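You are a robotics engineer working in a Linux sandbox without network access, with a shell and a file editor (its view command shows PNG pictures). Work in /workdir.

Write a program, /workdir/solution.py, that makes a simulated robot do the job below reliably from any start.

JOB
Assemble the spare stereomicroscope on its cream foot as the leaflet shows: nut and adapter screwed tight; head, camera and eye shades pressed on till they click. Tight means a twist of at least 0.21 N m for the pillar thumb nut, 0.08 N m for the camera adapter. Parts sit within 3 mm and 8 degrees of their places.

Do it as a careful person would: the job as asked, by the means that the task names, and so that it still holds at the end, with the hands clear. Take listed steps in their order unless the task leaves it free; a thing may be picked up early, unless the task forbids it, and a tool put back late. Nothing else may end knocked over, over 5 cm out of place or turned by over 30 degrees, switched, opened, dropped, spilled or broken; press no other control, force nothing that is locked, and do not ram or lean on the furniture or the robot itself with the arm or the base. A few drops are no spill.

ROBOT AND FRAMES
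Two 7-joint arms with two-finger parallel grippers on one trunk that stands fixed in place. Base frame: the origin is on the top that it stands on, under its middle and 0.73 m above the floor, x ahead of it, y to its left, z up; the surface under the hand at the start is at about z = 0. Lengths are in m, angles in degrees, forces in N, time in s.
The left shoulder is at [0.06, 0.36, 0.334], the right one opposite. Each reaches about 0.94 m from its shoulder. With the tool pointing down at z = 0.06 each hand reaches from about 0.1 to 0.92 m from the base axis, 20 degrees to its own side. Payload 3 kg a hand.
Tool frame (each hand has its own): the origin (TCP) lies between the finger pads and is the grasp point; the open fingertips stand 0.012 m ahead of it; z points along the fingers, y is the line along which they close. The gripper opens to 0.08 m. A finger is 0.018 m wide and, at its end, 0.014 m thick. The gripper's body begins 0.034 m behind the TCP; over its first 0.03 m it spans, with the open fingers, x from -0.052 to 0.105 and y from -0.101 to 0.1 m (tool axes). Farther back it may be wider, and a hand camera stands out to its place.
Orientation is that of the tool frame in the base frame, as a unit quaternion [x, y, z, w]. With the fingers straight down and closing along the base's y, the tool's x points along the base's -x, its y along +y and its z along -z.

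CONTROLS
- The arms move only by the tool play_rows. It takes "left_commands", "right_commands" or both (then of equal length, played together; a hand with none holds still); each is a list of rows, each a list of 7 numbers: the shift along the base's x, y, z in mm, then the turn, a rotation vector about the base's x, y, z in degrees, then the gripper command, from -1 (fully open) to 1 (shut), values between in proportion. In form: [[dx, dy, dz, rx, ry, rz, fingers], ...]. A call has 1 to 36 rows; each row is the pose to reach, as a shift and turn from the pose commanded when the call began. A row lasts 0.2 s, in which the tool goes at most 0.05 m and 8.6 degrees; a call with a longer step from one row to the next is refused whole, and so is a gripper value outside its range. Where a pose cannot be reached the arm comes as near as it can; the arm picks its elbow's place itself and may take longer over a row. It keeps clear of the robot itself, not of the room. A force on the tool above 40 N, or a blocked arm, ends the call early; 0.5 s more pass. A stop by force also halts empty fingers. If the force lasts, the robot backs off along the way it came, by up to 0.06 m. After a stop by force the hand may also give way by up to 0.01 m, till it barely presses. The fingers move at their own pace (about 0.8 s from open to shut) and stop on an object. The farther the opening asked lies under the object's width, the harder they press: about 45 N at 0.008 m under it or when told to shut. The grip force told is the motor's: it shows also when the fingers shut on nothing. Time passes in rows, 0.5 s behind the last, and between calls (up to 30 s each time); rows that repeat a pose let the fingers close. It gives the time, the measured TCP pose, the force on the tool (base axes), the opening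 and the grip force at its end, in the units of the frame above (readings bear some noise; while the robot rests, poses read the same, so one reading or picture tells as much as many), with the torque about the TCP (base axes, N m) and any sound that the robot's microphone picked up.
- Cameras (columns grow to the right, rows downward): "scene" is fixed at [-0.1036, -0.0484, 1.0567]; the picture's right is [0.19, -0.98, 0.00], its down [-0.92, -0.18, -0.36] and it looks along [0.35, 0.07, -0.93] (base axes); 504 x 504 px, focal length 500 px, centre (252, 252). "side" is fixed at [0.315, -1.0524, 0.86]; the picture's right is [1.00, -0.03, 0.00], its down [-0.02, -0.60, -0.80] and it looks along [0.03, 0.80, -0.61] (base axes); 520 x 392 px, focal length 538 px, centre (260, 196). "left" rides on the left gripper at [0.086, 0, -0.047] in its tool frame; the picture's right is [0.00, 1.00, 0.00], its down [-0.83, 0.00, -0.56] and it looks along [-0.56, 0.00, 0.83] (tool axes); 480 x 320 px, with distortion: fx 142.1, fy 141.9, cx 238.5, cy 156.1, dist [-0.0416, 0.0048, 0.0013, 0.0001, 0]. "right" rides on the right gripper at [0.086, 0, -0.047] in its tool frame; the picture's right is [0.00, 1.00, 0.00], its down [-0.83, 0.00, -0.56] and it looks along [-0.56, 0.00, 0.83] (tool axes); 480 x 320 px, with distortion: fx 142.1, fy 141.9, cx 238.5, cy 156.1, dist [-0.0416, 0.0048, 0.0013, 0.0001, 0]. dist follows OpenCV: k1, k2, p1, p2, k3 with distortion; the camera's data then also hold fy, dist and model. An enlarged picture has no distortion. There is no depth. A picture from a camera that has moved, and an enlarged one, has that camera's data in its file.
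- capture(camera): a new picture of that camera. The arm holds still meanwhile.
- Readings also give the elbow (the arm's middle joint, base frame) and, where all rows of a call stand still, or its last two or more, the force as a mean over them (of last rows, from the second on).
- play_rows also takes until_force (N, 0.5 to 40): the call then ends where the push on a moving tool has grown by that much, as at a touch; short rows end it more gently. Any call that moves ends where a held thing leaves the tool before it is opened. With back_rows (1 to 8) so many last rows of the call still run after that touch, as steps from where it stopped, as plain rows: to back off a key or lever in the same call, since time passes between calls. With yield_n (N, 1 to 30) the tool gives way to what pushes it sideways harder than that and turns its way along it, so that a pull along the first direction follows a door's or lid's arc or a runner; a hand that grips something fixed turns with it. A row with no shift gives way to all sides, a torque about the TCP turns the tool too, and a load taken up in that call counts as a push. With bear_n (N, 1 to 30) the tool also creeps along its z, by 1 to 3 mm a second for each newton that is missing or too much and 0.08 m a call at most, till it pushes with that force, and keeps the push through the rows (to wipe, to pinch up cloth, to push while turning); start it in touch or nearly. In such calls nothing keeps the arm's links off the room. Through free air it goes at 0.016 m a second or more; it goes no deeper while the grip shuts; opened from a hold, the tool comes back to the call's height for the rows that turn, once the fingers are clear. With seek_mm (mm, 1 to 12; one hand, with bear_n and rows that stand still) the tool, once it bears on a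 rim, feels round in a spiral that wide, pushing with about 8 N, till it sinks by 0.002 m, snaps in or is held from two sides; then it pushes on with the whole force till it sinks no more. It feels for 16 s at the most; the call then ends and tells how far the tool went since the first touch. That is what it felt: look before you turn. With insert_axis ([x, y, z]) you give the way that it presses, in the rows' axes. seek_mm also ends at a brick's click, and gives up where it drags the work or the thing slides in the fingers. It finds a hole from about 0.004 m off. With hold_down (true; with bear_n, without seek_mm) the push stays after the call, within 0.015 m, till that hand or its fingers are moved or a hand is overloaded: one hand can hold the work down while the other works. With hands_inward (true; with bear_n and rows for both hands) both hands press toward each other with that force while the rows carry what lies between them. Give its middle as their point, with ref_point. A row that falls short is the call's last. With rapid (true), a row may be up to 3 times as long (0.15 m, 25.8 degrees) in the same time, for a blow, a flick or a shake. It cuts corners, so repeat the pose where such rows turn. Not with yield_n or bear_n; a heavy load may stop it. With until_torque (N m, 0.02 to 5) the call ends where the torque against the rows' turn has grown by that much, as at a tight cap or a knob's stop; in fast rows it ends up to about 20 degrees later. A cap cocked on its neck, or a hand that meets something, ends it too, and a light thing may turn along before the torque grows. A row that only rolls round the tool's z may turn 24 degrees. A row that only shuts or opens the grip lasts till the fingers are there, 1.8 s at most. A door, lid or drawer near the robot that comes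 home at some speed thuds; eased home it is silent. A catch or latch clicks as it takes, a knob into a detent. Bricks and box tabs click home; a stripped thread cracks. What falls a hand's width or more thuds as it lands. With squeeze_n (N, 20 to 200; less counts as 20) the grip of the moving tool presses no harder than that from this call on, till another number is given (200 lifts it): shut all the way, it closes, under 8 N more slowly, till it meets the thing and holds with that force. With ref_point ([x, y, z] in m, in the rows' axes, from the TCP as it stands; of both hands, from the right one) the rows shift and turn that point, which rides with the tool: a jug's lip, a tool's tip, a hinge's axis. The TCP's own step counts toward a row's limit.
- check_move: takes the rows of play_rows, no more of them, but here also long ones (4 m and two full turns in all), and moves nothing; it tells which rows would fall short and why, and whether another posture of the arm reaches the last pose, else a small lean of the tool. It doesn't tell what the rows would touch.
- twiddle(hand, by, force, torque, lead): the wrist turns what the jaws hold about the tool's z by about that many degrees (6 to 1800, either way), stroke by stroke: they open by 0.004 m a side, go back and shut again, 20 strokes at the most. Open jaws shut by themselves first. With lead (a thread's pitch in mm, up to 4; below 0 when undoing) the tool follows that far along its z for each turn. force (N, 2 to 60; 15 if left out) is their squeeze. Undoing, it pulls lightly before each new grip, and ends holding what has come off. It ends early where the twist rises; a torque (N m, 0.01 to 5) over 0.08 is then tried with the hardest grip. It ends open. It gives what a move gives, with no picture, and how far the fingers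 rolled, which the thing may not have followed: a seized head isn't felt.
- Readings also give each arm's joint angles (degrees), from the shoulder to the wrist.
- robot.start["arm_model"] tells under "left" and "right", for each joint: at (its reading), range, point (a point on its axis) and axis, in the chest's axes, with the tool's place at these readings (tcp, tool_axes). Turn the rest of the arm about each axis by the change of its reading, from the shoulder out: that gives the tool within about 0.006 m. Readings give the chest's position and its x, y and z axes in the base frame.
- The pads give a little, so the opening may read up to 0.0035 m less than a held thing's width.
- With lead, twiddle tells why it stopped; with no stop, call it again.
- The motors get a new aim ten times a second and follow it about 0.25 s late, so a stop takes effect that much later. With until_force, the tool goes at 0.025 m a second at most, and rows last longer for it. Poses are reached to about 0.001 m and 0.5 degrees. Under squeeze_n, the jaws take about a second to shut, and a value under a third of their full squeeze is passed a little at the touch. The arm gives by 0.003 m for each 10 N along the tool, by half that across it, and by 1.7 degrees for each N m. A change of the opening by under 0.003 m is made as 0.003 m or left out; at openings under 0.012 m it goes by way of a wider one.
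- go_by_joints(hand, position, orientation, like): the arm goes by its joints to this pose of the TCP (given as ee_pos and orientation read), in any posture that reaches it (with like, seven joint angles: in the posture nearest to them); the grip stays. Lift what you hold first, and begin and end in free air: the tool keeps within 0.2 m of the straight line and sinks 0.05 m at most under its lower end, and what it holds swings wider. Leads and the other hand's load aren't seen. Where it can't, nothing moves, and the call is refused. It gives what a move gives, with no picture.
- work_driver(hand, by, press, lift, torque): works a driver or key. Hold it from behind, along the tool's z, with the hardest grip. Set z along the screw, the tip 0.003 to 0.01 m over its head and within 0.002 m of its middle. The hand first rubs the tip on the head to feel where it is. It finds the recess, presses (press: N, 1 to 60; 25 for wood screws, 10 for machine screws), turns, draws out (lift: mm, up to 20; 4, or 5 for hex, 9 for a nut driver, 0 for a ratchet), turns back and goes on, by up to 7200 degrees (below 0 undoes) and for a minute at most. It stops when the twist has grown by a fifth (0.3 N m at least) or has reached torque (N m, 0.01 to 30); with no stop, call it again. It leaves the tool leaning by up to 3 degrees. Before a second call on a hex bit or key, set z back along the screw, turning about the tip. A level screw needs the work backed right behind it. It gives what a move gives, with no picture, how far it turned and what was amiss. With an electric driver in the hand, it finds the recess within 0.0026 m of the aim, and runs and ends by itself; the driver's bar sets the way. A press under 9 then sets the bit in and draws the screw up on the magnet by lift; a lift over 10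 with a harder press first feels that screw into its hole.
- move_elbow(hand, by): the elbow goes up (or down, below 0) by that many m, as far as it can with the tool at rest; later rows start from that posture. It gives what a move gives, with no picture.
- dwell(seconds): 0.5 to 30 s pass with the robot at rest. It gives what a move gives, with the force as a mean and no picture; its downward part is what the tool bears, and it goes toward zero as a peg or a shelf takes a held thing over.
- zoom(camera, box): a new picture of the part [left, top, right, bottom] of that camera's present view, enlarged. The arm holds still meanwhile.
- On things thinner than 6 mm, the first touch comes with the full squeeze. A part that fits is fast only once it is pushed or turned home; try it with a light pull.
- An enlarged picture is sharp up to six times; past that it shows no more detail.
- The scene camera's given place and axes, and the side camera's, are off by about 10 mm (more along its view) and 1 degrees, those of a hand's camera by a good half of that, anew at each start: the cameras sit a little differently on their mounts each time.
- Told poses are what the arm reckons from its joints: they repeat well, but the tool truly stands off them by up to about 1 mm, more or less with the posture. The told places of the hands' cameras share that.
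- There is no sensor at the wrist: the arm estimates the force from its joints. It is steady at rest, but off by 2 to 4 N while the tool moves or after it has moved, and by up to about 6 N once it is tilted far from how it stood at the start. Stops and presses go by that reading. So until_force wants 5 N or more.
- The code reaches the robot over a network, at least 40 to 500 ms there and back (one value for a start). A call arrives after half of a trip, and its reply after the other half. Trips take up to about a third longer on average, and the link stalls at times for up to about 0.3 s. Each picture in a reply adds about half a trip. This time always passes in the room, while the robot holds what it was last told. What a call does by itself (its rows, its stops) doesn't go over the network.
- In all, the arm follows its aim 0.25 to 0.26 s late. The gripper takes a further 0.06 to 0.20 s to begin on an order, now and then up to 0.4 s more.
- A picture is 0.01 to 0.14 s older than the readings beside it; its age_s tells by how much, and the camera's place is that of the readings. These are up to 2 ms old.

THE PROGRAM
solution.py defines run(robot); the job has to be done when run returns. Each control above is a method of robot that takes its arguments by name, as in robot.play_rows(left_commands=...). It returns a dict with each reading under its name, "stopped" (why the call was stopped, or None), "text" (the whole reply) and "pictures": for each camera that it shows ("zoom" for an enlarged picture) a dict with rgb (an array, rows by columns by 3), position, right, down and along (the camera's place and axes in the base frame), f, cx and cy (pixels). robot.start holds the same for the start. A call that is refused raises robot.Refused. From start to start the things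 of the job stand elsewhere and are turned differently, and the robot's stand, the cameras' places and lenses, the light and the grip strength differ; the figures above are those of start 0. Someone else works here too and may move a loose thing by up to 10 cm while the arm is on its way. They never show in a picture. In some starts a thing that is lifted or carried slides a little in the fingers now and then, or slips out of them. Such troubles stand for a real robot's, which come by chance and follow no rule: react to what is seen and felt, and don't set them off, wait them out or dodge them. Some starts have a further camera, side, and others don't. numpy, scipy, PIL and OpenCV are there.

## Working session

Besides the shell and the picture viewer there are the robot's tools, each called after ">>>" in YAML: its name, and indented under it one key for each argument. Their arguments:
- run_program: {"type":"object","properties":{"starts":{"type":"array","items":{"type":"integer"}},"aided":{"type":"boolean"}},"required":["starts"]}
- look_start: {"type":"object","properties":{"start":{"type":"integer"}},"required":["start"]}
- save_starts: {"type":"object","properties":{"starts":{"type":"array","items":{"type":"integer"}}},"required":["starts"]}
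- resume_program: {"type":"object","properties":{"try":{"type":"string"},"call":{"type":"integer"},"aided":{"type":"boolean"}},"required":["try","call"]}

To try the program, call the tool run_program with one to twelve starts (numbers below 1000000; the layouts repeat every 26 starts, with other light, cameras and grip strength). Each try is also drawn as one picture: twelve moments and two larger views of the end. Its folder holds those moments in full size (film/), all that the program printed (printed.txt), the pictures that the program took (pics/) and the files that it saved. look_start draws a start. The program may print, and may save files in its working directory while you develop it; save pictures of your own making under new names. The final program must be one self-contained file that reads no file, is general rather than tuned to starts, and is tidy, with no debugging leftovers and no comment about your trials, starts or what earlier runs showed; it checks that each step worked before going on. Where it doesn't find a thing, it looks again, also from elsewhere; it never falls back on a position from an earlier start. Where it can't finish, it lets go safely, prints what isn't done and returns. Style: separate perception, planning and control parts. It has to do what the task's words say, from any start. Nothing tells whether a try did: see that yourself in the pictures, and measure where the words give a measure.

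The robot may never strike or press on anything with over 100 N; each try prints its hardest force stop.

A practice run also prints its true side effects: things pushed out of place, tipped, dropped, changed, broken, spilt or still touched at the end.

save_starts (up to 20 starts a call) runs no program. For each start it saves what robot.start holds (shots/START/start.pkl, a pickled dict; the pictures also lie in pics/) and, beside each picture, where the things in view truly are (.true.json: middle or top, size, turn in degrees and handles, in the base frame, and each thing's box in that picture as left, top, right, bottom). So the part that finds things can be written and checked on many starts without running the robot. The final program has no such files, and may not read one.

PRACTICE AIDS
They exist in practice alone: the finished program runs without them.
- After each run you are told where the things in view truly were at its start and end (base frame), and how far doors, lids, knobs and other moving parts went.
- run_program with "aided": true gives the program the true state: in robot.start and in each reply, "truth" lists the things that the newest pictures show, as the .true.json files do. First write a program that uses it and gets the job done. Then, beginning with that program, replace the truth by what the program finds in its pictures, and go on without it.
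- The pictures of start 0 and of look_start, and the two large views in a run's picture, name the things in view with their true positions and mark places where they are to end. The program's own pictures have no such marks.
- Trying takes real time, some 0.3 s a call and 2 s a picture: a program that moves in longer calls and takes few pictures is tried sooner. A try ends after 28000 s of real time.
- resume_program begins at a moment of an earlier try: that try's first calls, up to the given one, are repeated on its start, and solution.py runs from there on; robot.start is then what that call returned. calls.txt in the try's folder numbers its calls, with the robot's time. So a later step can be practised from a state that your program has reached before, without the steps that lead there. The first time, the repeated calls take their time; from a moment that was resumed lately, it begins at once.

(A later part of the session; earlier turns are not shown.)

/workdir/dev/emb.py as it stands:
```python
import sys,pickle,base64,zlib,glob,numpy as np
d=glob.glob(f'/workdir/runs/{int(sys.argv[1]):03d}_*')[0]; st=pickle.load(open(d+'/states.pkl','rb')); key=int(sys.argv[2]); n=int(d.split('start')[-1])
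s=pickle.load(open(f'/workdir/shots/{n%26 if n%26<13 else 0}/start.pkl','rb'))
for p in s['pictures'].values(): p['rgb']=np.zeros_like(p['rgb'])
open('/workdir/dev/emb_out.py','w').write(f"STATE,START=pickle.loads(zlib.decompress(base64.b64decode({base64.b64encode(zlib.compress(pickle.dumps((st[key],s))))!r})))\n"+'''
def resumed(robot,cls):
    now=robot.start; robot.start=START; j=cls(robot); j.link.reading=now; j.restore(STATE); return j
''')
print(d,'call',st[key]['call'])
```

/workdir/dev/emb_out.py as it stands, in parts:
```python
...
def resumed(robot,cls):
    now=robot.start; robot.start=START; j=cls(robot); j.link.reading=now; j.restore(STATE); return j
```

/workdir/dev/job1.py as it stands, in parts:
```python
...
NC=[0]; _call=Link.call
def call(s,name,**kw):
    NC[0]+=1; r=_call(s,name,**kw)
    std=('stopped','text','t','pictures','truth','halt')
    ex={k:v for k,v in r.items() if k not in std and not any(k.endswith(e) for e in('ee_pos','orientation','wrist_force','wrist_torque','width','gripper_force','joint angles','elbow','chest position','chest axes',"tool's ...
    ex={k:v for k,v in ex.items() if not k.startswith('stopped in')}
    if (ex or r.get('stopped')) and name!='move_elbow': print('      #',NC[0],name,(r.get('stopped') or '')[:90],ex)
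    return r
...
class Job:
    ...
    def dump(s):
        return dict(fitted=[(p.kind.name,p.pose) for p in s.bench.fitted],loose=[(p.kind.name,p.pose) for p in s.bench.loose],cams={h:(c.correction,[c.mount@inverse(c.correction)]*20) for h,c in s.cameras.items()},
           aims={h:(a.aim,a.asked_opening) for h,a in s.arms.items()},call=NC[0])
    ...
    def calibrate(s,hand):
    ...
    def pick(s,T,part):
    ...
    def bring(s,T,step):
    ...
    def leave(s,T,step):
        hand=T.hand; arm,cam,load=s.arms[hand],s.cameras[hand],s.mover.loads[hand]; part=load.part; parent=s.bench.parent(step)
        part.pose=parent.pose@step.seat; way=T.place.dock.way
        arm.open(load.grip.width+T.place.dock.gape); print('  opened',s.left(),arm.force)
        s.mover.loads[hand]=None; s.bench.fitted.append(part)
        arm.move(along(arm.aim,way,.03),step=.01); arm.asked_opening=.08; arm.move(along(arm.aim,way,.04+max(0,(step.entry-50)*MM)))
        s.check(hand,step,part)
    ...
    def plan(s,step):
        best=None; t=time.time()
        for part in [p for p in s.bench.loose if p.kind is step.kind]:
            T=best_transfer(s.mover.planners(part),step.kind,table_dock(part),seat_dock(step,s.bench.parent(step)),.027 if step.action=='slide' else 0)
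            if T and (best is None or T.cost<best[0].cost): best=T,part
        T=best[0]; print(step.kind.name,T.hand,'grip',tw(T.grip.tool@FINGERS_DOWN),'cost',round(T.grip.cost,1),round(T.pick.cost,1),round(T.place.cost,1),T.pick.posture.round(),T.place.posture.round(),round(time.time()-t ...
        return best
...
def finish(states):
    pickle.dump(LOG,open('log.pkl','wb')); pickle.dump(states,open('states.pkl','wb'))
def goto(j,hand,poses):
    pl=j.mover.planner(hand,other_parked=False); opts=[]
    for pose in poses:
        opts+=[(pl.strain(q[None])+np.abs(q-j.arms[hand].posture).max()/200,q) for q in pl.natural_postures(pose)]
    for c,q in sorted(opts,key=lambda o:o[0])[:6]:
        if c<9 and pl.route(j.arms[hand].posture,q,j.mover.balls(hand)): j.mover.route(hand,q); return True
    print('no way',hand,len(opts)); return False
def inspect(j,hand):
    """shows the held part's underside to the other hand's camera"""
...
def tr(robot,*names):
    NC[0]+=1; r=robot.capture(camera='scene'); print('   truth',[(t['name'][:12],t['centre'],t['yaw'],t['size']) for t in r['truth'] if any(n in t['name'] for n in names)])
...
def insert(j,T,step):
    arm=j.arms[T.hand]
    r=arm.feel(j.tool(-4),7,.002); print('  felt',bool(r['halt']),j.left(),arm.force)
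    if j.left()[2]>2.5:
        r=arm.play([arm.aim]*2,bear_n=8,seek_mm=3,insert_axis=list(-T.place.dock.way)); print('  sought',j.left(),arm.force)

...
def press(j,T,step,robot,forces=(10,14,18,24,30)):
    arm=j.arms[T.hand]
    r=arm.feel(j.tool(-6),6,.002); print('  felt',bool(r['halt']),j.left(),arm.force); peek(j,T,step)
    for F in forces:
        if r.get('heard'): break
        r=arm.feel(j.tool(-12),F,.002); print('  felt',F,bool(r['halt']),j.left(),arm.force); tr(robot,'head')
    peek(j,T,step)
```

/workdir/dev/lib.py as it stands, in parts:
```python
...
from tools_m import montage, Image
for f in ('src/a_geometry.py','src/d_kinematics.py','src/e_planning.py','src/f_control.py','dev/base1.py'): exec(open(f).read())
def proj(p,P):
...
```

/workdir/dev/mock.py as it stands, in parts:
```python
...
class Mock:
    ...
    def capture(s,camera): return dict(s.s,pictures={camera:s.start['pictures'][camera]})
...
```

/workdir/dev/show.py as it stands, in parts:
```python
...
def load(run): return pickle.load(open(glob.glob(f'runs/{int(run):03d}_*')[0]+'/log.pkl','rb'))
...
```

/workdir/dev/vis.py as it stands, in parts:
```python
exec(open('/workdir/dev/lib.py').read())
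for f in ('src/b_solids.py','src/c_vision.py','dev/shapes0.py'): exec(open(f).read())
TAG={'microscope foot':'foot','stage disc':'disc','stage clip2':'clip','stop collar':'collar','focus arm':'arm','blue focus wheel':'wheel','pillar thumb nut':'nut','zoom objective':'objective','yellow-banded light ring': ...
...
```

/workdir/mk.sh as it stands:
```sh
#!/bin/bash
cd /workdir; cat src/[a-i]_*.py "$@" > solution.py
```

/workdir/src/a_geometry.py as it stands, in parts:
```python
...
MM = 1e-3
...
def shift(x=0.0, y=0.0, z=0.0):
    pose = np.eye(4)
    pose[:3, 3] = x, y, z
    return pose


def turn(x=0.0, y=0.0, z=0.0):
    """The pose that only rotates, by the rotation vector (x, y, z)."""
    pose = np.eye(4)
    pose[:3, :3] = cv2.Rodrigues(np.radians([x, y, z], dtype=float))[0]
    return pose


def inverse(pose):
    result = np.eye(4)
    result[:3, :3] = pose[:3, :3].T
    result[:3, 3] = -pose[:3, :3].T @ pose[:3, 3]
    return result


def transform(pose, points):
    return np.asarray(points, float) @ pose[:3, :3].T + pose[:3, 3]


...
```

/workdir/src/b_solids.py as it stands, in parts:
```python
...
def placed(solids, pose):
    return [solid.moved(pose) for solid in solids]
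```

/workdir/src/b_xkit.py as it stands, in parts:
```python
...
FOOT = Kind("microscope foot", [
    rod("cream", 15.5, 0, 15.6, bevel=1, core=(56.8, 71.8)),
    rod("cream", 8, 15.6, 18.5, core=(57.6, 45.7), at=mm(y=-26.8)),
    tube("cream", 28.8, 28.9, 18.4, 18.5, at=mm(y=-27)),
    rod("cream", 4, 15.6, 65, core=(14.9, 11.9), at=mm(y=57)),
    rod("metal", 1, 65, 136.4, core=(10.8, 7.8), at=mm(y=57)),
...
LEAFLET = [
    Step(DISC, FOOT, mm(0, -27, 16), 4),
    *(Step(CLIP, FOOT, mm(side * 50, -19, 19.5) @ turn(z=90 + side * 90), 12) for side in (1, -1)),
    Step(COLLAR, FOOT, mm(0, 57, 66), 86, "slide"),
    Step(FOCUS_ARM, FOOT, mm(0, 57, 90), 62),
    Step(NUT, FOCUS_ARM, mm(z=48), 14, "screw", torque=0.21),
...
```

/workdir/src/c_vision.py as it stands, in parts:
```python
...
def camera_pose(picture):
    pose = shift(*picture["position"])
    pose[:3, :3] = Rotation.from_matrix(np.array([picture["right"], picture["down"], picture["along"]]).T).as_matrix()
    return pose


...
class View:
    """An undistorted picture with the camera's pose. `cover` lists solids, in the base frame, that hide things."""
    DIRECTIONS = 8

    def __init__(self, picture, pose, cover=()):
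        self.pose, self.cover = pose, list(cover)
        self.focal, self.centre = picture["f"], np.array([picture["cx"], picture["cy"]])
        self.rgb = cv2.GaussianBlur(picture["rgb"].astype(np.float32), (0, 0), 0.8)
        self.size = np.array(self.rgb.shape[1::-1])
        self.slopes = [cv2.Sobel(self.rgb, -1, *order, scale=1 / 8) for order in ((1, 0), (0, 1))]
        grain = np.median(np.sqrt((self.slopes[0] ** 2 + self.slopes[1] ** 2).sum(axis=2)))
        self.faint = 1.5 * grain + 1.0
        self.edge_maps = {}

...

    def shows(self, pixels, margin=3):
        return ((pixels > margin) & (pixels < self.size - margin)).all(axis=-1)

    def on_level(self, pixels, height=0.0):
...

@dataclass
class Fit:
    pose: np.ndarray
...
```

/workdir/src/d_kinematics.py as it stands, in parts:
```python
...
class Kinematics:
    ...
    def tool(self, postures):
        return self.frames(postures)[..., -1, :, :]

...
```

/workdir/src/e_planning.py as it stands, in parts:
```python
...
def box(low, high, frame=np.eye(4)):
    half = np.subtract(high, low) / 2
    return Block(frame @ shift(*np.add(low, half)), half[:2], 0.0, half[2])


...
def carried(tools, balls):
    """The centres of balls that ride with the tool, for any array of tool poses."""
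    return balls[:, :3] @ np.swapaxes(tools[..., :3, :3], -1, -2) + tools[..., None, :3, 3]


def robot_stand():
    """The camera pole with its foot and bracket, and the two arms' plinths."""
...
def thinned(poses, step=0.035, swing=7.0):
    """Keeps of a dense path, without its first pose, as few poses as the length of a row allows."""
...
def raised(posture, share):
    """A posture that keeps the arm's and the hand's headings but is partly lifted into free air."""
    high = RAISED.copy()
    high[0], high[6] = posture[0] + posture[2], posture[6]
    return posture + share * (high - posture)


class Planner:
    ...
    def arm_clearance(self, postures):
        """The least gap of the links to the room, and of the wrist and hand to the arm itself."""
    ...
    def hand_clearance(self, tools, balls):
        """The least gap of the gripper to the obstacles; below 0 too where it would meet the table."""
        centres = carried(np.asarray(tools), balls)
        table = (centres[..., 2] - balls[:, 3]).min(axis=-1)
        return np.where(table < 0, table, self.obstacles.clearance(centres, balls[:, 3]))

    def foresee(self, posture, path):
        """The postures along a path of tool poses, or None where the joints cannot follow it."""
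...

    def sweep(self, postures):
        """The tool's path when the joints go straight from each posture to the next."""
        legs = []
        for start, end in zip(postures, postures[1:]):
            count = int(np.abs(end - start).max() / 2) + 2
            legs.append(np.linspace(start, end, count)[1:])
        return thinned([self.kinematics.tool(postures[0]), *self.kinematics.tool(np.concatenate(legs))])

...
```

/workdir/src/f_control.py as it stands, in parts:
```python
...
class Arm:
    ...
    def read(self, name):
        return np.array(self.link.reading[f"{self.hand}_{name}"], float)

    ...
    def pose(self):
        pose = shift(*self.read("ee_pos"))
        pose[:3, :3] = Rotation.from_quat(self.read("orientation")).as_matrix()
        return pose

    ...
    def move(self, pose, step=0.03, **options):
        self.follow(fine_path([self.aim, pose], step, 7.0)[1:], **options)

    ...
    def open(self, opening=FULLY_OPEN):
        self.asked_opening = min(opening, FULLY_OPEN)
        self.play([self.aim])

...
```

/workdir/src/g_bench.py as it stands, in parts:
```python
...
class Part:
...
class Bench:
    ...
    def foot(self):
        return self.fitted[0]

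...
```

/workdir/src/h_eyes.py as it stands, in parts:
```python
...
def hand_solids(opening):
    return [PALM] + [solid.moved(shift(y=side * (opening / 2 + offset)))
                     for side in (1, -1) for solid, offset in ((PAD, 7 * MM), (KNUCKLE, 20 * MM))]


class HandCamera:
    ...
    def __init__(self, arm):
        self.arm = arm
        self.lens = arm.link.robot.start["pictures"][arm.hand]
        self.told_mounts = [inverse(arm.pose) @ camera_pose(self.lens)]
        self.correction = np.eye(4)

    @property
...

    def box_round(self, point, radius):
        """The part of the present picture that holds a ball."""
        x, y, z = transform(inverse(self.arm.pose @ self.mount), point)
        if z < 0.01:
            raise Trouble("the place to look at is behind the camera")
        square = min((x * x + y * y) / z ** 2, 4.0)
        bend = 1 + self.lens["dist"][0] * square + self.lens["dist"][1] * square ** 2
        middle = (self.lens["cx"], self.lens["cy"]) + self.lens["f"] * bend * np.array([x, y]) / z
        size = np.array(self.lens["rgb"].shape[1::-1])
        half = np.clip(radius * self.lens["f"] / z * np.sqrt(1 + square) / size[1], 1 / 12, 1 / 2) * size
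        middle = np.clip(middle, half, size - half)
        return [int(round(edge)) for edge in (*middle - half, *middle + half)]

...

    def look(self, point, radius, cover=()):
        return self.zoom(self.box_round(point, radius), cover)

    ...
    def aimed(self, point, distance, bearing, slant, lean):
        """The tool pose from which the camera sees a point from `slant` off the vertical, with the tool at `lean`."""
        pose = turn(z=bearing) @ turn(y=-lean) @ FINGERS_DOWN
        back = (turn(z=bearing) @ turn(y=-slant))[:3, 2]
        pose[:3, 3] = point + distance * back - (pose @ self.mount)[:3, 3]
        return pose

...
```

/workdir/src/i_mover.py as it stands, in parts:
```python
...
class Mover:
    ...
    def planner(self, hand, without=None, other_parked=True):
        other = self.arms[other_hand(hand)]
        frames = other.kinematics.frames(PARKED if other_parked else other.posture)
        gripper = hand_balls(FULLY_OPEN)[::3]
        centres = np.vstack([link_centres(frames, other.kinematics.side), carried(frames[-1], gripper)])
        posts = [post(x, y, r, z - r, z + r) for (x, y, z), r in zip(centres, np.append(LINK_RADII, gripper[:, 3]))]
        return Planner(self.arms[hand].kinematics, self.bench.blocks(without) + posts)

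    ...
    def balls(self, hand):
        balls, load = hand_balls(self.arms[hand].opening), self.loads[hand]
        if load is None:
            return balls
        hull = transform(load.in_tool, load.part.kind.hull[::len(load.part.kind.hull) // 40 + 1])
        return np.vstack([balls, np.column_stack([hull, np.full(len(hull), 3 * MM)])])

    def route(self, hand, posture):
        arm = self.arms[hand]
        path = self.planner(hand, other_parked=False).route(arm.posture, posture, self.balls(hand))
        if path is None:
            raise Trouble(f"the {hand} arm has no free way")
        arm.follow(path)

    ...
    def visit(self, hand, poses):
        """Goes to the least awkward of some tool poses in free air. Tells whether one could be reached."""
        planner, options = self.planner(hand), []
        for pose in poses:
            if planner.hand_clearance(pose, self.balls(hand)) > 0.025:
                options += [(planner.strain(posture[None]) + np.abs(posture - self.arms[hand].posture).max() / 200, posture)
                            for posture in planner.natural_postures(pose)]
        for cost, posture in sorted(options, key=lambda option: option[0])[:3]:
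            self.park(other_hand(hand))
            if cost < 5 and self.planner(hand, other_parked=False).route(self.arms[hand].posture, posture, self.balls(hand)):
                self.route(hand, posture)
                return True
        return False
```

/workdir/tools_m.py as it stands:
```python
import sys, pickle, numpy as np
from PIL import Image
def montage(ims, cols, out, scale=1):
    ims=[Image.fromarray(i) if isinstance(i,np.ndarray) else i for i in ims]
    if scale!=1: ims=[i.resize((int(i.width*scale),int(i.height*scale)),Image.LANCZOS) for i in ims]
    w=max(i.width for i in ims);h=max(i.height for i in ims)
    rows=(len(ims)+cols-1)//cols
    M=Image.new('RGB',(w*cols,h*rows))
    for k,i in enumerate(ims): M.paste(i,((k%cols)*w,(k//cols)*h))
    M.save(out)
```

View /workdir/m.png

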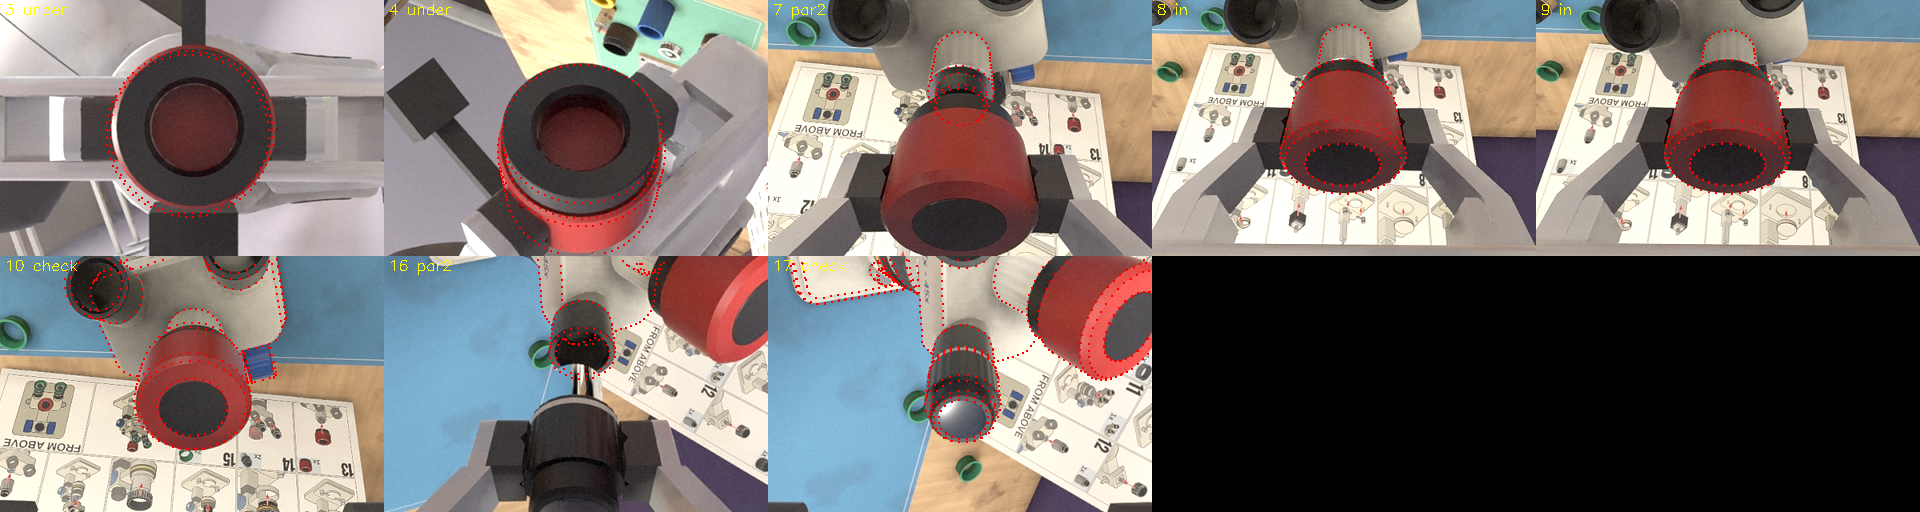

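```bash
cd /workdir && python - <<'E'
p='src/e_planning.py'; s=open(p).read()
a=s.index('    def sweep(self, postures):')
s=s[:a]+'''
def leg(start, end):
    """The postures on the straight way from one posture to another, without the first."""
    return np.linspace(start, end, int(np.abs(end - start).max() / 2.5) + 2)[1:]


class Router:
    """Finds a way through free air from one posture to the pose of another. Gaps may be small only near its ends."""
    MARGIN = 0.025

    def __init__(self, planner, start, goal, balls):
        self.planner, self.kinematics, self.balls = planner, planner.kinematics, balls
        self.ends = np.array([start, goal])
        tools = self.kinematics.tool(self.ends)
        self.marks = carried(tools, balls[::8])
        self.hand_gaps, self.arm_gaps = self.hand_gap(tools) - 0.002, planner.arm_clearance(self.ends) - 0.01
        self.random = np.random.default_rng(0)

    def hand_gap(self, tools):
        table = (carried(tools, self.balls)[..., 2] - self.balls[:, 3]).min(axis=-1)
        return np.minimum(self.planner.hand_clearance(tools, self.balls), table)

    def free(self, postures):
        tools = self.kinematics.tool(postures)
        away = np.abs(carried(tools, self.balls[::8])[:, None] - self.marks).max(axis=(2, 3))
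        hand, arm = (np.minimum((gaps + 0.1 * away).min(axis=1), self.MARGIN) for gaps in (self.hand_gaps, self.arm_gaps))
        return (self.hand_gap(tools) > hand) & (self.planner.arm_clearance(postures) > arm)

    def sample(self):
        posture = raised(blend_postures(*self.ends, self.random.random()), self.random.random())
        posture += self.random.normal(0, 1, 7) * (20, 18, 3, 18, 15, 22, 40)
        return np.clip(posture, self.kinematics.low + 8, self.kinematics.high - 8)

    def grow(self, tree, target):
        """Lengthens the nearest branch of a tree toward a posture. Tells whether it got there."""
        branch = min(tree, key=lambda branch: (np.abs(branch[-1] - target) * (3, 3, 3, 3, 1, 2, 1)).sum())
        postures = leg(branch[-1], target)
        count = np.append(self.free(postures), False).argmin()
        tree += [branch + [postures[index]] for index in range((count - 1) % 8, count, 8)]
        return count == len(postures)

    def explore(self):
        """Corner postures of a free way, found by growing a tree from each end; None if the trees do not meet."""
        trees = [[[posture]] for posture in self.ends]
        for attempt in range(250):
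            one, other = trees[attempt % 2], trees[1 - attempt % 2]
            self.grow(one, self.sample())
            if self.grow(other, one[-1][-1]):
                return trees[0][-1] + trees[1][-1][::-1]
        return None

    def shortened(self, corners):
        kept = [0]
        while kept[-1] < len(corners) - 1:
            kept.append(next((index for index in range(len(corners) - 1, kept[-1] + 1, -1)
                              if self.free(leg(corners[kept[-1]], corners[index])).all()), kept[-1] + 1))
        return [corners[index] for index in kept]

    def candidates(self):
        start, goal = self.ends
        for first, last in ((0, 0), (0.3, 0.3), (0, 0.5), (0.5, 0), (0.6, 0.6), (1, 1)):
            yield [start, raised(start, first), raised(goal, last), goal]
        for _ in range(6):
            corners = self.explore()
            if corners is None:
                return
            yield self.shortened(corners)

    def path(self):
        """The tool poses of the way, or None."""
        for corners in self.candidates():
            postures = np.vstack([corners[0], *map(leg, corners, corners[1:])])
            if self.free(postures).all():
                path = thinned(self.kinematics.tool(postures))
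                foreseen = self.planner.foresee(corners[0], path)
                if foreseen is not None and np.abs(foreseen[:, 4]).max() < 105 and self.free(foreseen).all():
                    return path
        return None
'''
s=s.replace("raised(blend_postures(*self.ends, self.random.random()), self.random.random())","raised(self.ends[0] + self.random.random() * (self.ends[1] - self.ends[0]), self.random.random())")
open(p,'w').write(s)
p='src/i_mover.py'; s=open(p).read()
s=s.replace("self.planner(hand, other_parked=False).route(arm.posture, posture, self.balls(hand))","Router(self.planner(hand, other_parked=False), arm.posture, posture, self.balls(hand)).path()")
s=s.replace("self.planner(hand, other_parked=False).route(self.arms[hand].posture, posture, self.balls(hand))","Router(self.planner(hand, other_parked=False), self.arms[hand].posture, posture, self.balls(hand)).path()")
open(p,'w').write(s)
p='dev/job1.py'; s=open(p).read()
s=s.replace("pl.route(j.arms[hand].posture,q,j.mover.balls(hand))","Router(pl,j.arms[hand].posture,q,j.mover.balls(hand)).path()")
open(p,'w').write(s)
E
python dev/emb.py 23 15; cat > dev/exp1.py <<'E'
def run(robot):
    j=resumed(robot,Job); states={}
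    try:
        for i in range(15,18):
            states[i]=j.dump(); print('== step',i,'call',NC[0]); step=LEAFLET[i]
            T,part=j.plan(step); j.pick(T,part)
            if i in(13,16): inspect(j,T.hand)
            j.bring(T,step)
            if step.action=='press': press(j,T,step,robot)
            else: insert(j,T,step)
            j.leave(T,step); tr(robot,'head')
        states[18]=j.dump()
    finally: finish(states)
E
./mk.sh dev/job1.py dev/emb_out.py dev/exp1.py; tail -1 runs/023*/calls.txt
```

```text
/workdir/runs/023_start0 call 458
458 968.7 s capture
```

>>> resume_program:
  try: "023_start0"
  call: 458
  aided: true

```text
start 0: the program ran to its end; ended at 1073 s after 80 calls; force stops 0; side effects: none; picture: runs/024_start0/film.png
truly, at the start (base frame, m): microscope foot middle [0.371, 0.078, 0.076], turned -73.0 degrees; stage disc middle [0.323, 0.276, 0.005], turned 160.0 degrees; stage clip middle [0.454, 0.213, 0.009], turned 159.0 degrees; stage clip middle [0.402, 0.358, 0.009], turned -118.0 degrees; stop collar middle [0.403, 0.27, 0.012], turned -174.0 degrees; focus arm middle [0.448, 0.479, 0.024], turned -96.0 degrees; blue focus wheel middle [0.335, 0.396, 0.01], turned 88.0 degrees; blue focus wheel middle [0.258, 0.377, 0.01], turned 79.0 degrees; yellow-banded light ring middle [0.198, -0.097, 0.018], turned 168.0 degrees; zoom objective middle [0.211, -0.288, 0.044], turned 174.0 degrees; ribbed zoom ring middle [0.323, -0.235, 0.01], turned -22.0 degrees; eyepiece middle [0.196, 0.0, 0.025], turned 167.0 degrees; eyepiece middle [0.431, -0.185, 0.025], turned -43.0 degrees; pillar thumb nut middle [0.227, 0.194, 0.01], turned 163.0 degrees; binocular head middle [0.295, -0.129, 0.035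], turned -80.0 degrees; camera adapter middle [0.12, -0.105, 0.015], turned 119.0 degrees
truly, at the end (base frame, m): microscope foot middle [0.372, 0.079, 0.076], turned -73.0 degrees; stage disc middle [0.346, 0.07, 0.021], turned -168.0 degrees; stage clip middle [0.343, 0.108, 0.029], turned -72.0 degrees; stage clip middle [0.364, 0.038, 0.029], turned 107.0 degrees; stop collar middle [0.426, 0.095, 0.078], turned -73.0 degrees; focus arm middle [0.38, 0.081, 0.114], turned -73.0 degrees; blue focus wheel middle [0.436, 0.065, 0.116], turned -163.0 degrees; blue focus wheel middle [0.417, 0.126, 0.116], turned 17.0 degrees; yellow-banded light ring middle [0.346, 0.071, 0.12], turned -173.0 degrees; zoom objective middle [0.346, 0.071, 0.138], turned 117.0 degrees; ribbed zoom ring middle [0.346, 0.071, 0.158], turned 101.0 degrees; eyepiece middle [0.305, 0.089, 0.236], turned -112.0 degrees; eyepiece middle [0.324, 0.032, 0.236], turned -109.0 degrees; pillar thumb nut middle [0.426, 0.095, 0.147], turned 85.0 degrees; binocular head middle [0.34, 0.069, 0.203], turned -72.0 degrees; camera adapter middle [0.358, 0.075, 0.229], turned -146.0 degrees
3 -2.   3.1]
      # 500 play_rows stopped in row 4 (right hand): the force on the tool changed by as much as was asked; the  {}
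  felt 10 True [ 1.   0.2  1.4  0.  -0.  -0.3] [-1.7 -2.5  4.4]
   truth [('binocular he', [0.34, 0.069, 0.203], -71.0, [0.09, 0.071, 0.07])]
      # 502 play_rows stopped in row 4 (right hand): the force on the tool changed by as much as was asked; the  {'heard': 'snap'}
  felt 14 True [ 0.6  0.   0.6 -0.3 -0.1  0.2] [-0.7 -2.5  2.9]
   truth [('binocular he', [0.34, 0.069, 0.203], -71.0, [0.09, 0.071, 0.07])]
  opened [-0.1  0.6  0.7 -0.1  0.3  0.1] [-1.9 -2.1  2.1]
  CHECK [-0.1  0.4  0.2  0.2 -0.   0. ] 0.77
   truth [('binocular he', [0.34, 0.069, 0.203], -72.0, [0.09, 0.071, 0.07])]
== step 17 call 509
eye shade right grip [  0.   0.  16.   0. -15.   0.] cost 0.8 4.5 0.1 [  14.   16.    0.  135.   31.   29. -103.] [ 68. -21.  -2. 152. -63.  24.  53.] 0.1 s
  look1 [-0.9 -5.3  0.  -0.   0.   0. ] 0.75
  look2 [-0.  -0.2  0.4 -0.2  0.1  0. ] 0.75 lag [-1.   0.5  0.6 -0.  -0.1 -0.3]
  lag [-0.1 -0.1 -1.2  0.  -0.3 -0.3]
  down False [-0.1  0.2  0.4  0.2  0.3  0.1] [-2.4 -0.9  0.9]
  closed 0.0342 0.036000000000000004 44.8 [-0.1 -0.1 -0.2  0.   0.   0. ] [-2.3 -0.8  1.1]
  in hand loose [-0.4  0.3  0.9 -0.5  0.   0.1] 0.62 tight [ 0.   0.3  0.6 -0.3  0.2  0.1] 0.61
  parent1 [-0.5  1.1 -0.1 -0.1 -0.1 -0. ] 0.78
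  in hand loose [-0.6  0.3  1.  -0.4  0.   0.1] 0.63 tight [ 0.   0.3  0.6 -0.2  0.2  0. ] 0.62
  parent2 [ 0.1 -0.1  0.3 -0.  -0.  -0. ] 0.73
  at 9 [-0.5  0.8 16.7 -0.1  0.  -0.1] [-2.3 -1.9  2.8]
  at 4 [ 0.7 -0.6 12.5 -0.1  0.  -0.1] [-3.  -2.1  1.5]
      # 527 play_rows stopped in row 9 (right hand): the force on the tool changed by as much as was asked; the  {}
  felt True [ 0.3  0.2  1.8 -0.1  0.  -0.1] [-4.  -3.1  2.3]
      # 529 play_rows stopped in row 4 (right hand): the force on the tool changed by as much as was asked; the  {}
  felt 10 True [ 0.5  0.2  1.7  0.  -0.  -0. ] [-4.2 -1.9  3.8]
   truth [('binocular he', [0.34, 0.069, 0.203], -72.0, [0.09, 0.071, 0.07])]
      # 531 play_rows stopped in row 5 (right hand): the force on the tool changed by as much as was asked; the  {'heard': 'snap'}
  felt 14 True [ 0.5  0.2  0.8 -0.1 -0.3 -0.1] [-3.  -2.3  1.5]
   truth [('binocular he', [0.34, 0.069, 0.203], -72.0, [0.09, 0.071, 0.07])]
  opened [0.2 0.4 0.9 0.  0.2 0.1] [-2.7 -2.3  2.2]
  CHECK [-0.5  0.1  0.8 -0.   0.   0. ] 0.81
   truth [('binocular he', [0.34, 0.069, 0.203], -72.0, [0.09, 0.071, 0.07])]
```

```bash
cd /workdir && grep -E "==|felt|sought|CHECK|heard|grip|truth|parent|closed" runs/024*/printed.txt | head -36| cut -c1-170; python dev/show.py 24 under,in,check,par2 -12: 4 1
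```

```text
== step 15 call 458
eyepiece left grip [ 0.  0. 37.  0.  0.  0.] cost 0.0 0.3 0.3 [ 67.  -5.   2. 159.   0.  25. -81.] [ 70. -37.  -2. 158. -36.  62.  15.] 0.1 s
  closed 0.0278 0.028 44.9 [ 0.  -0.2 -0.   0.1  0.1 -0. ] [0.5 1.  1.1]
  parent1 [ 0.1 -0.1 -0.2  0.   0.2 -0. ] 0.76
  parent2 [ 0.1  0.4 -0.2  0.1  0.1 -0. ] 0.74
  felt True [ 0.3 -0.2 -0.3 -0.4 -0.2  0.1] [-0.1  2.4 -0.4]
  CHECK [-0.2 -0.8  0.6 -0.1  0.4 -0. ] 0.71
   truth [('binocular he', [0.339, 0.069, 0.203], -71.0, [0.09, 0.071, 0.07])]
== step 16 call 479
eye shade right grip [ 0.  0. 16.  0.  0.  0.] cost 0.0 0.6 0.1 [ 33.   9.  -2. 146.   1.  26.  31.] [ 67. -27.  -2. 154. -38.  38.  59.] 0.2 s
  closed 0.0342 0.036000000000000004 44.6 [-0.1 -0.  -0.1 -0.  -0.1  0.3] [-1.8 -1.2  1.6]
  parent1 [ 0.6  0.9 -0.6 -0.2  0.1  0. ] 0.75
  parent2 [-0.1 -0.  -0.  -0.1  0.1  0. ] 0.71
  felt True [ 0.4  0.1  1.8  0.   0.4 -0.2] [-3.3 -2.   3.1]
  felt 10 True [ 1.   0.2  1.4  0.  -0.  -0.3] [-1.7 -2.5  4.4]
   truth [('binocular he', [0.34, 0.069, 0.203], -71.0, [0.09, 0.071, 0.07])]
      # 502 play_rows stopped in row 4 (right hand): the force on the tool changed by as much as was asked; the  {'heard': 'snap'}
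  felt 14 True [ 0.6  0.   0.6 -0.3 -0.1  0.2] [-0.7 -2.5  2.9]
   truth [('binocular he', [0.34, 0.069, 0.203], -71.0, [0.09, 0.071, 0.07])]
  CHECK [-0.1  0.4  0.2  0.2 -0.   0. ] 0.77
   truth [('binocular he', [0.34, 0.069, 0.203], -72.0, [0.09, 0.071, 0.07])]
== step 17 call 509
eye shade right grip [  0.   0.  16.   0. -15.   0.] cost 0.8 4.5 0.1 [  14.   16.    0.  135.   31.   29. -103.] [ 68. -21.  -2. 152. -63.  24.  53.] 0.1 s
  closed 0.0342 0.036000000000000004 44.8 [-0.1 -0.1 -0.2  0.   0.   0. ] [-2.3 -0.8  1.1]
  parent1 [-0.5  1.1 -0.1 -0.1 -0.1 -0. ] 0.78
  parent2 [ 0.1 -0.1  0.3 -0.  -0.  -0. ] 0.73
  felt True [ 0.3  0.2  1.8 -0.1  0.  -0.1] [-4.  -3.1  2.3]
  felt 10 True [ 0.5  0.2  1.7  0.  -0.  -0. ] [-4.2 -1.9  3.8]
   truth [('binocular he', [0.34, 0.069, 0.203], -72.0, [0.09, 0.071, 0.07])]
      # 531 play_rows stopped in row 5 (right hand): the force on the tool changed by as much as was asked; the  {'heard': 'snap'}
  felt 14 True [ 0.5  0.2  0.8 -0.1 -0.3 -0.1] [-3.  -2.3  1.5]
   truth [('binocular he', [0.34, 0.069, 0.203], -72.0, [0.09, 0.071, 0.07])]
  CHECK [-0.5  0.1  0.8 -0.   0.   0. ] 0.81
   truth [('binocular he', [0.34, 0.069, 0.203], -72.0, [0.09, 0.071, 0.07])]
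27 12
```

View /workdir/m.png

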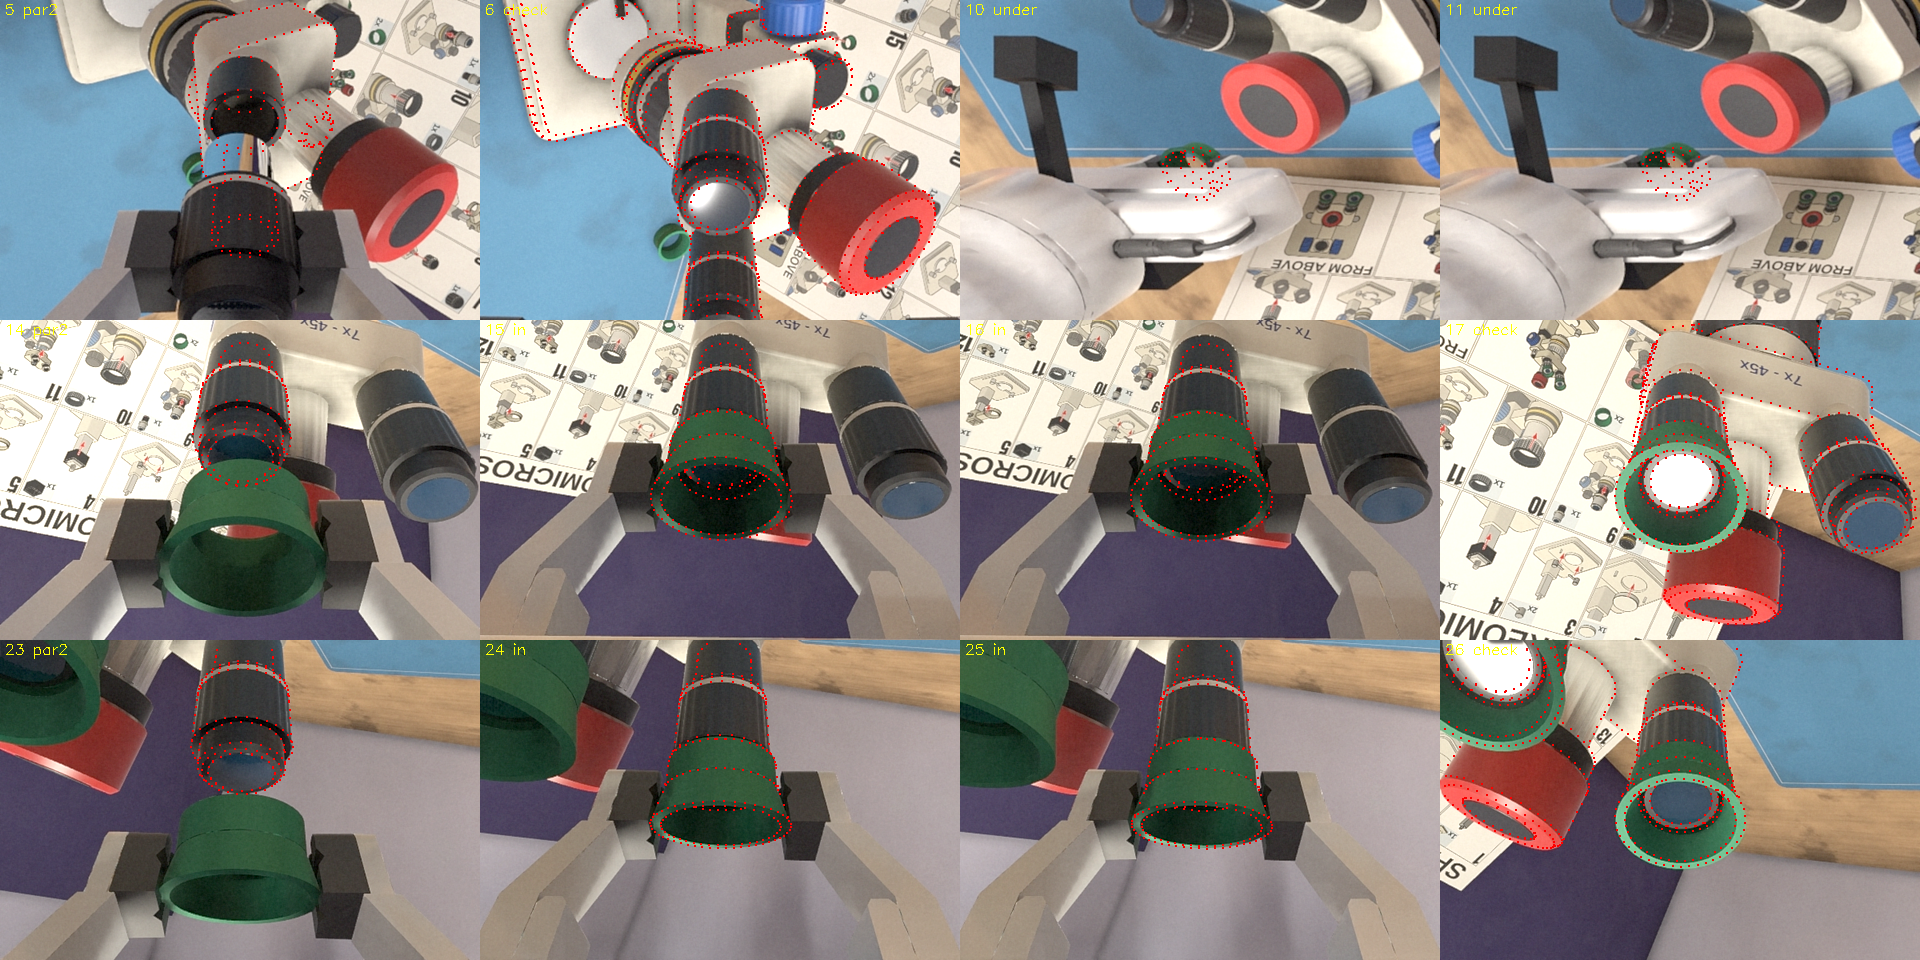

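```bash
cd /workdir && python - <<'E'
p='src/c_vision.py'; s=open(p).read()
s=s.replace('''    """An undistorted picture with the camera's pose. `cover` lists solids, in the base frame, that hide things."""''','''    """An undistorted picture with the camera's pose. `cover` lists solids, in the base frame, that hide things.

    A stitched picture may have gaps: its "known" mask tells which pixels hold something.
    """''')
s=s.replace('''        self.slopes = [cv2.Sobel(self.rgb, -1, *order, scale=1 / 8) for order in ((1, 0), (0, 1))]
        grain = np.median(np.sqrt((self.slopes[0] ** 2 + self.slopes[1] ** 2).sum(axis=2)))
''','''        known = picture.get("known", np.ones(self.rgb.shape[:2], np.uint8))
        self.known = cv2.erode(known, np.ones((9, 9), np.uint8), borderValue=0) > 0
        self.slopes = [cv2.Sobel(self.rgb, -1, *order, scale=1 / 8) * self.known[..., None] for order in ((1, 0), (0, 1))]
        grain = np.median(np.sqrt((self.slopes[0] ** 2 + self.slopes[1] ** 2).sum(axis=2))[self.known])
''')
s=s.replace('''    def shows(self, pixels, margin=3):
        return ((pixels > margin) & (pixels < self.size - margin)).all(axis=-1)
''','''    def shows(self, pixels):
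        places = np.clip(pixels, 0, self.size - 1).astype(int)
        return self.known[places[..., 1], places[..., 0]]
''')
s=s.replace('''@dataclass
class Fit:''','''def camera_matrix(picture):
    return np.array([[picture["f"], 0, picture["cx"] - 0.5], [0, picture["f"], picture["cy"] - 0.5], [0, 0, 1]])


def stitched(pictures, low, high):
    """Joins pictures taken from one place into one that looks straight down, a pixel to each mm of the table."""
    x, y, z = pictures[0]["position"]
    size = tuple(int(side / MM) for side in np.subtract(high, low)[::-1])
    whole = dict(position=(x, y, z), right=(0, -1, 0), down=(-1, 0, 0), along=(0, 0, -1),
                 f=z / MM, cx=(high[1] - y) / MM, cy=(high[0] - x) / MM)
    rays = camera_pose(whole)[:3, :3] @ np.linalg.inv(camera_matrix(whole))
    total = np.zeros(size[::-1] + (4,), np.float32)
    for picture in pictures:
        rgb = picture["rgb"].astype(np.float32)
        weight = np.outer(*(np.hanning(side) + 0.01 for side in rgb.shape[:2])).astype(np.float32)[..., None]
        warp = camera_matrix(picture) @ camera_pose(picture)[:3, :3].T @ rays
        total += cv2.warpPerspective(np.dstack([rgb * weight, weight]), warp, size,
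                                     flags=cv2.INTER_LINEAR | cv2.WARP_INVERSE_MAP)
    weight = total[..., 3:]
    return dict(whole, rgb=(total[..., :3] / np.maximum(weight, 1e-6)).astype(np.uint8),
                known=(weight[..., 0] > 5e-5).astype(np.uint8))


@dataclass
class Fit:''')
open(p,'w').write(s)
p='src/h_eyes.py'; s=open(p).read()
a=s.index('    def box_round'); b=s.index('    def look(')
s=s[:a]+'''    def pixels_of(self, points):
        """Where points fall in the camera's present, distorted picture, and how far ahead of it they lie."""
        local = transform(inverse(self.arm.pose @ self.mount), points)
        flat = local[..., :2] / np.maximum(local[..., 2:], 1e-3)
        square = np.minimum((flat ** 2).sum(axis=-1, keepdims=True), 4.0)
        bend = 1 + self.lens["dist"][0] * square + self.lens["dist"][1] * square ** 2
        return (self.lens["cx"], self.lens["cy"]) + self.lens["f"] * bend * flat, local[..., 2]

    def box_at(self, middle, share):
        """The box round a pixel that takes this share of the picture's width."""
        half = np.clip(share, 1 / 6, 1) * self.size / 2
        middle = np.clip(middle, half, self.size - half)
        return [int(round(edge)) for edge in (*middle - half, *middle + half)]

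    def box_round(self, point, radius):
        middle, depth = self.pixels_of(point)
        distance = np.linalg.norm(point - (self.arm.pose @ self.mount)[:3, 3])
        return self.box_at(middle, 2 * radius * self.lens["f"] * distance / max(depth, 0.01) ** 2 / self.size[1])

    def zoom(self, box):
        picture = self.arm.link.call("zoom", camera=self.arm.hand, box=box)["pictures"]["zoom"]
        self.told_mounts.append(inverse(self.arm.pose) @ camera_pose(picture))
        return picture

    def view(self, picture, cover=()):
        """Turns a picture just taken into a view."""
        hand = placed(hand_solids(self.arm.opening), self.arm.pose)
        return View(picture, camera_pose(picture) @ self.correction, [*cover, *hand])

    def scan(self, low, high):
        """A stitched picture of a rectangle of the table, as far as the camera sees it past the fingers."""
        spots = np.array([(x, y, 0) for x in np.arange(low[0], high[0], 0.02) for y in np.arange(low[1], high[1], 0.02)])
        pixels, depths = self.pixels_of(spots)
        pixels = pixels[(depths > 0) & ((pixels > 0) & (pixels < self.size * (1, 0.64))).all(axis=1)]
        share, tiles = 0.27, []
        stride = 0.92 * share * self.size
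        cells = (pixels - pixels.min(axis=0)) // stride
        for cell, count in zip(*np.unique(cells, axis=0, return_counts=True)):
            if count > 12:
                tiles.append(self.zoom(self.box_at(pixels.min(axis=0) + (cell + 0.5) * stride, share)))
        return tiles

'''+s[b:]
s=s.replace("return self.zoom(self.box_round(point, radius), cover)","return self.view(self.zoom(self.box_round(point, radius)), cover)")
s=s.replace("        self.correction = np.eye(4)\n","        self.size = np.array(self.lens[\"rgb\"].shape[1::-1])\n        self.correction = np.eye(4)\n")
open(p,'w').write(s)
E
cat > dev/exp_survey.py <<'E'
STATIONS=[("left",(.47,.28,.50),180,(-.08,-.12),(.66,.76)),("left",(.17,.16,.52),0,(0,-.15),(.80,.76)),("right",(.47,-.2,.50),180,(-.08,-.62),(.66,.2)),("right",(.17,-.12,.52),0,(0,-.62),(.80,.25))]
def run(robot):
    j=Job(robot); out=dict(scans=[],wide=[]); base=robot_stand()
    for a in j.arms.values(): a.move(shift(-.04,0,.14)@a.aim)
    j.bench.room=base+[box((.15,-1,0),(1,1,.3)),box((-1,.52,0),(1,1,2)),box((.69,-1,0),(1,1,2))]
    for hand,eye,bearing,low,high in STATIONS:
        cam=j.cameras[hand]
        ok=j.mover.visit(hand,[cam.aimed(np.array(eye),0,bearing+b,0,-8) for b in (0,-15,15)]); 
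        tiles=cam.scan(low,high); print(hand,ok,j.arms[hand].posture.round(),len(tiles))
        out['scans'].append(dict(hand=hand,pic=stitched(tiles,low,high),told=camera_pose(tiles[0]),tool=j.arms[hand].pose,q={h:a.posture for h,a in j.arms.items()}))
        if bearing==0: out['wide'].append(dict(hand=hand,pic=cam.zoom(cam.box_round(np.array([.58,.03,.1]),.3))))
    r=robot.capture(camera='scene'); out['scene']=r['pictures']['scene']
    ft=[t for t in r['truth']+robot.start['truth'] if t['name']=='microscope foot'][0]
    j.bench.fitted=[Part(FOOT,shift(*ft['centre'][:2])@turn(z=ft['yaw']))]
    j.bench.room=base+[box((0,-1,0),(1,1,.08)),box((-1,.52,0),(1,1,2)),box((.69,-1,0),(1,1,2)),box((0,-.5,-.2),(.3,.5,0.003),shift(.46,.05)@turn(y=-55))]
    try:
        for h in ('right','left'): j.calibrate(h)
    finally:
        out['cor']={h:c.correction for h,c in j.cameras.items()}; out['foot']=j.bench.foot.pose; pickle.dump(out,open('survey.pkl','wb')); finish({})
E
./mk.sh dev/job1.py dev/exp_survey.py; python - <<'E'
import pickle,numpy as np
for i in range(13):
    s=pickle.load(open(f'/workdir/shots/{i}/start.pkl','rb')); print(i,s['left_ee_pos'],s['right_ee_pos'],s['chest position'],s['arm_model']['left']['range'][6],list(s['pictures']))
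E
```

```text
0 [0.5851, 0.1923, 0.2494] [0.5715, -0.2425, 0.2623] [0.0, -0.0002, 0.3339] [-209.0, 119.0] ['scene', 'right', 'left', 'side']
1 [0.5905, 0.0201, 0.3316] [0.5182, -0.4211, 0.3022] [0.0001, -0.0, 0.334] [-209.0, 119.0] ['scene', 'right', 'left', 'side']
2 [0.5702, 0.272, 0.3559] [0.5148, -0.2038, 0.3368] [0.0001, -0.0, 0.3341] [-209.0, 119.0] ['scene', 'right', 'left', 'side']
3 [0.5009, 0.2513, 0.3291] [0.5103, -0.1523, 0.3284] [0.0002, -0.0002, 0.3339] [-209.0, 119.0] ['scene', 'right', 'left', 'side']
4 [0.5857, 0.0328, 0.293] [0.327, -0.4341, 0.3382] [-0.0, 0.0001, 0.3341] [-209.0, 119.0] ['scene', 'right', 'left', 'side']
5 [0.5878, 0.1783, 0.2718] [0.5796, -0.3105, 0.2999] [0.0, -0.0, 0.334] [-209.0, 119.0] ['scene', 'right', 'left', 'side']
6 [0.6513, 0.183, 0.2628] [0.5216, -0.3604, 0.3056] [0.0001, 0.0002, 0.334] [-209.0, 119.0] ['scene', 'right', 'left', 'side']
7 [0.535, 0.1944, 0.2751] [0.4965, -0.2024, 0.3105] [0.0001, 0.0, 0.3341] [-209.0, 119.0] ['scene', 'right', 'left', 'side']
8 [0.4996, 0.2304, 0.2523] [0.509, -0.1813, 0.2514] [-0.0001, 0.0001, 0.3341] [-209.0, 119.0] ['scene', 'right', 'left', 'side']
9 [0.5958, -0.0671, 0.2617] [0.4635, -0.486, 0.2876] [0.0002, 0.0, 0.3338] [-209.0, 119.0] ['scene', 'right', 'left', 'side']
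10 [0.6499, 0.2143, 0.3333] [0.4538, -0.28, 0.3235] [0.0, 0.0001, 0.334] [-209.0, 119.0] ['scene', 'right', 'left', 'side']
11 [0.5064, 0.2397, 0.2719] [0.452, -0.2518, 0.3336] [0.0001, 0.0001, 0.3338] [-209.0, 119.0] ['scene', 'right', 'left', 'side']
12 [0.4544, 0.4944, 0.3232] [0.5265, -0.0429, 0.2713] [0.0001, -0.0001, 0.334] [-209.0, 119.0] ['scene', 'right', 'left', 'side']
```

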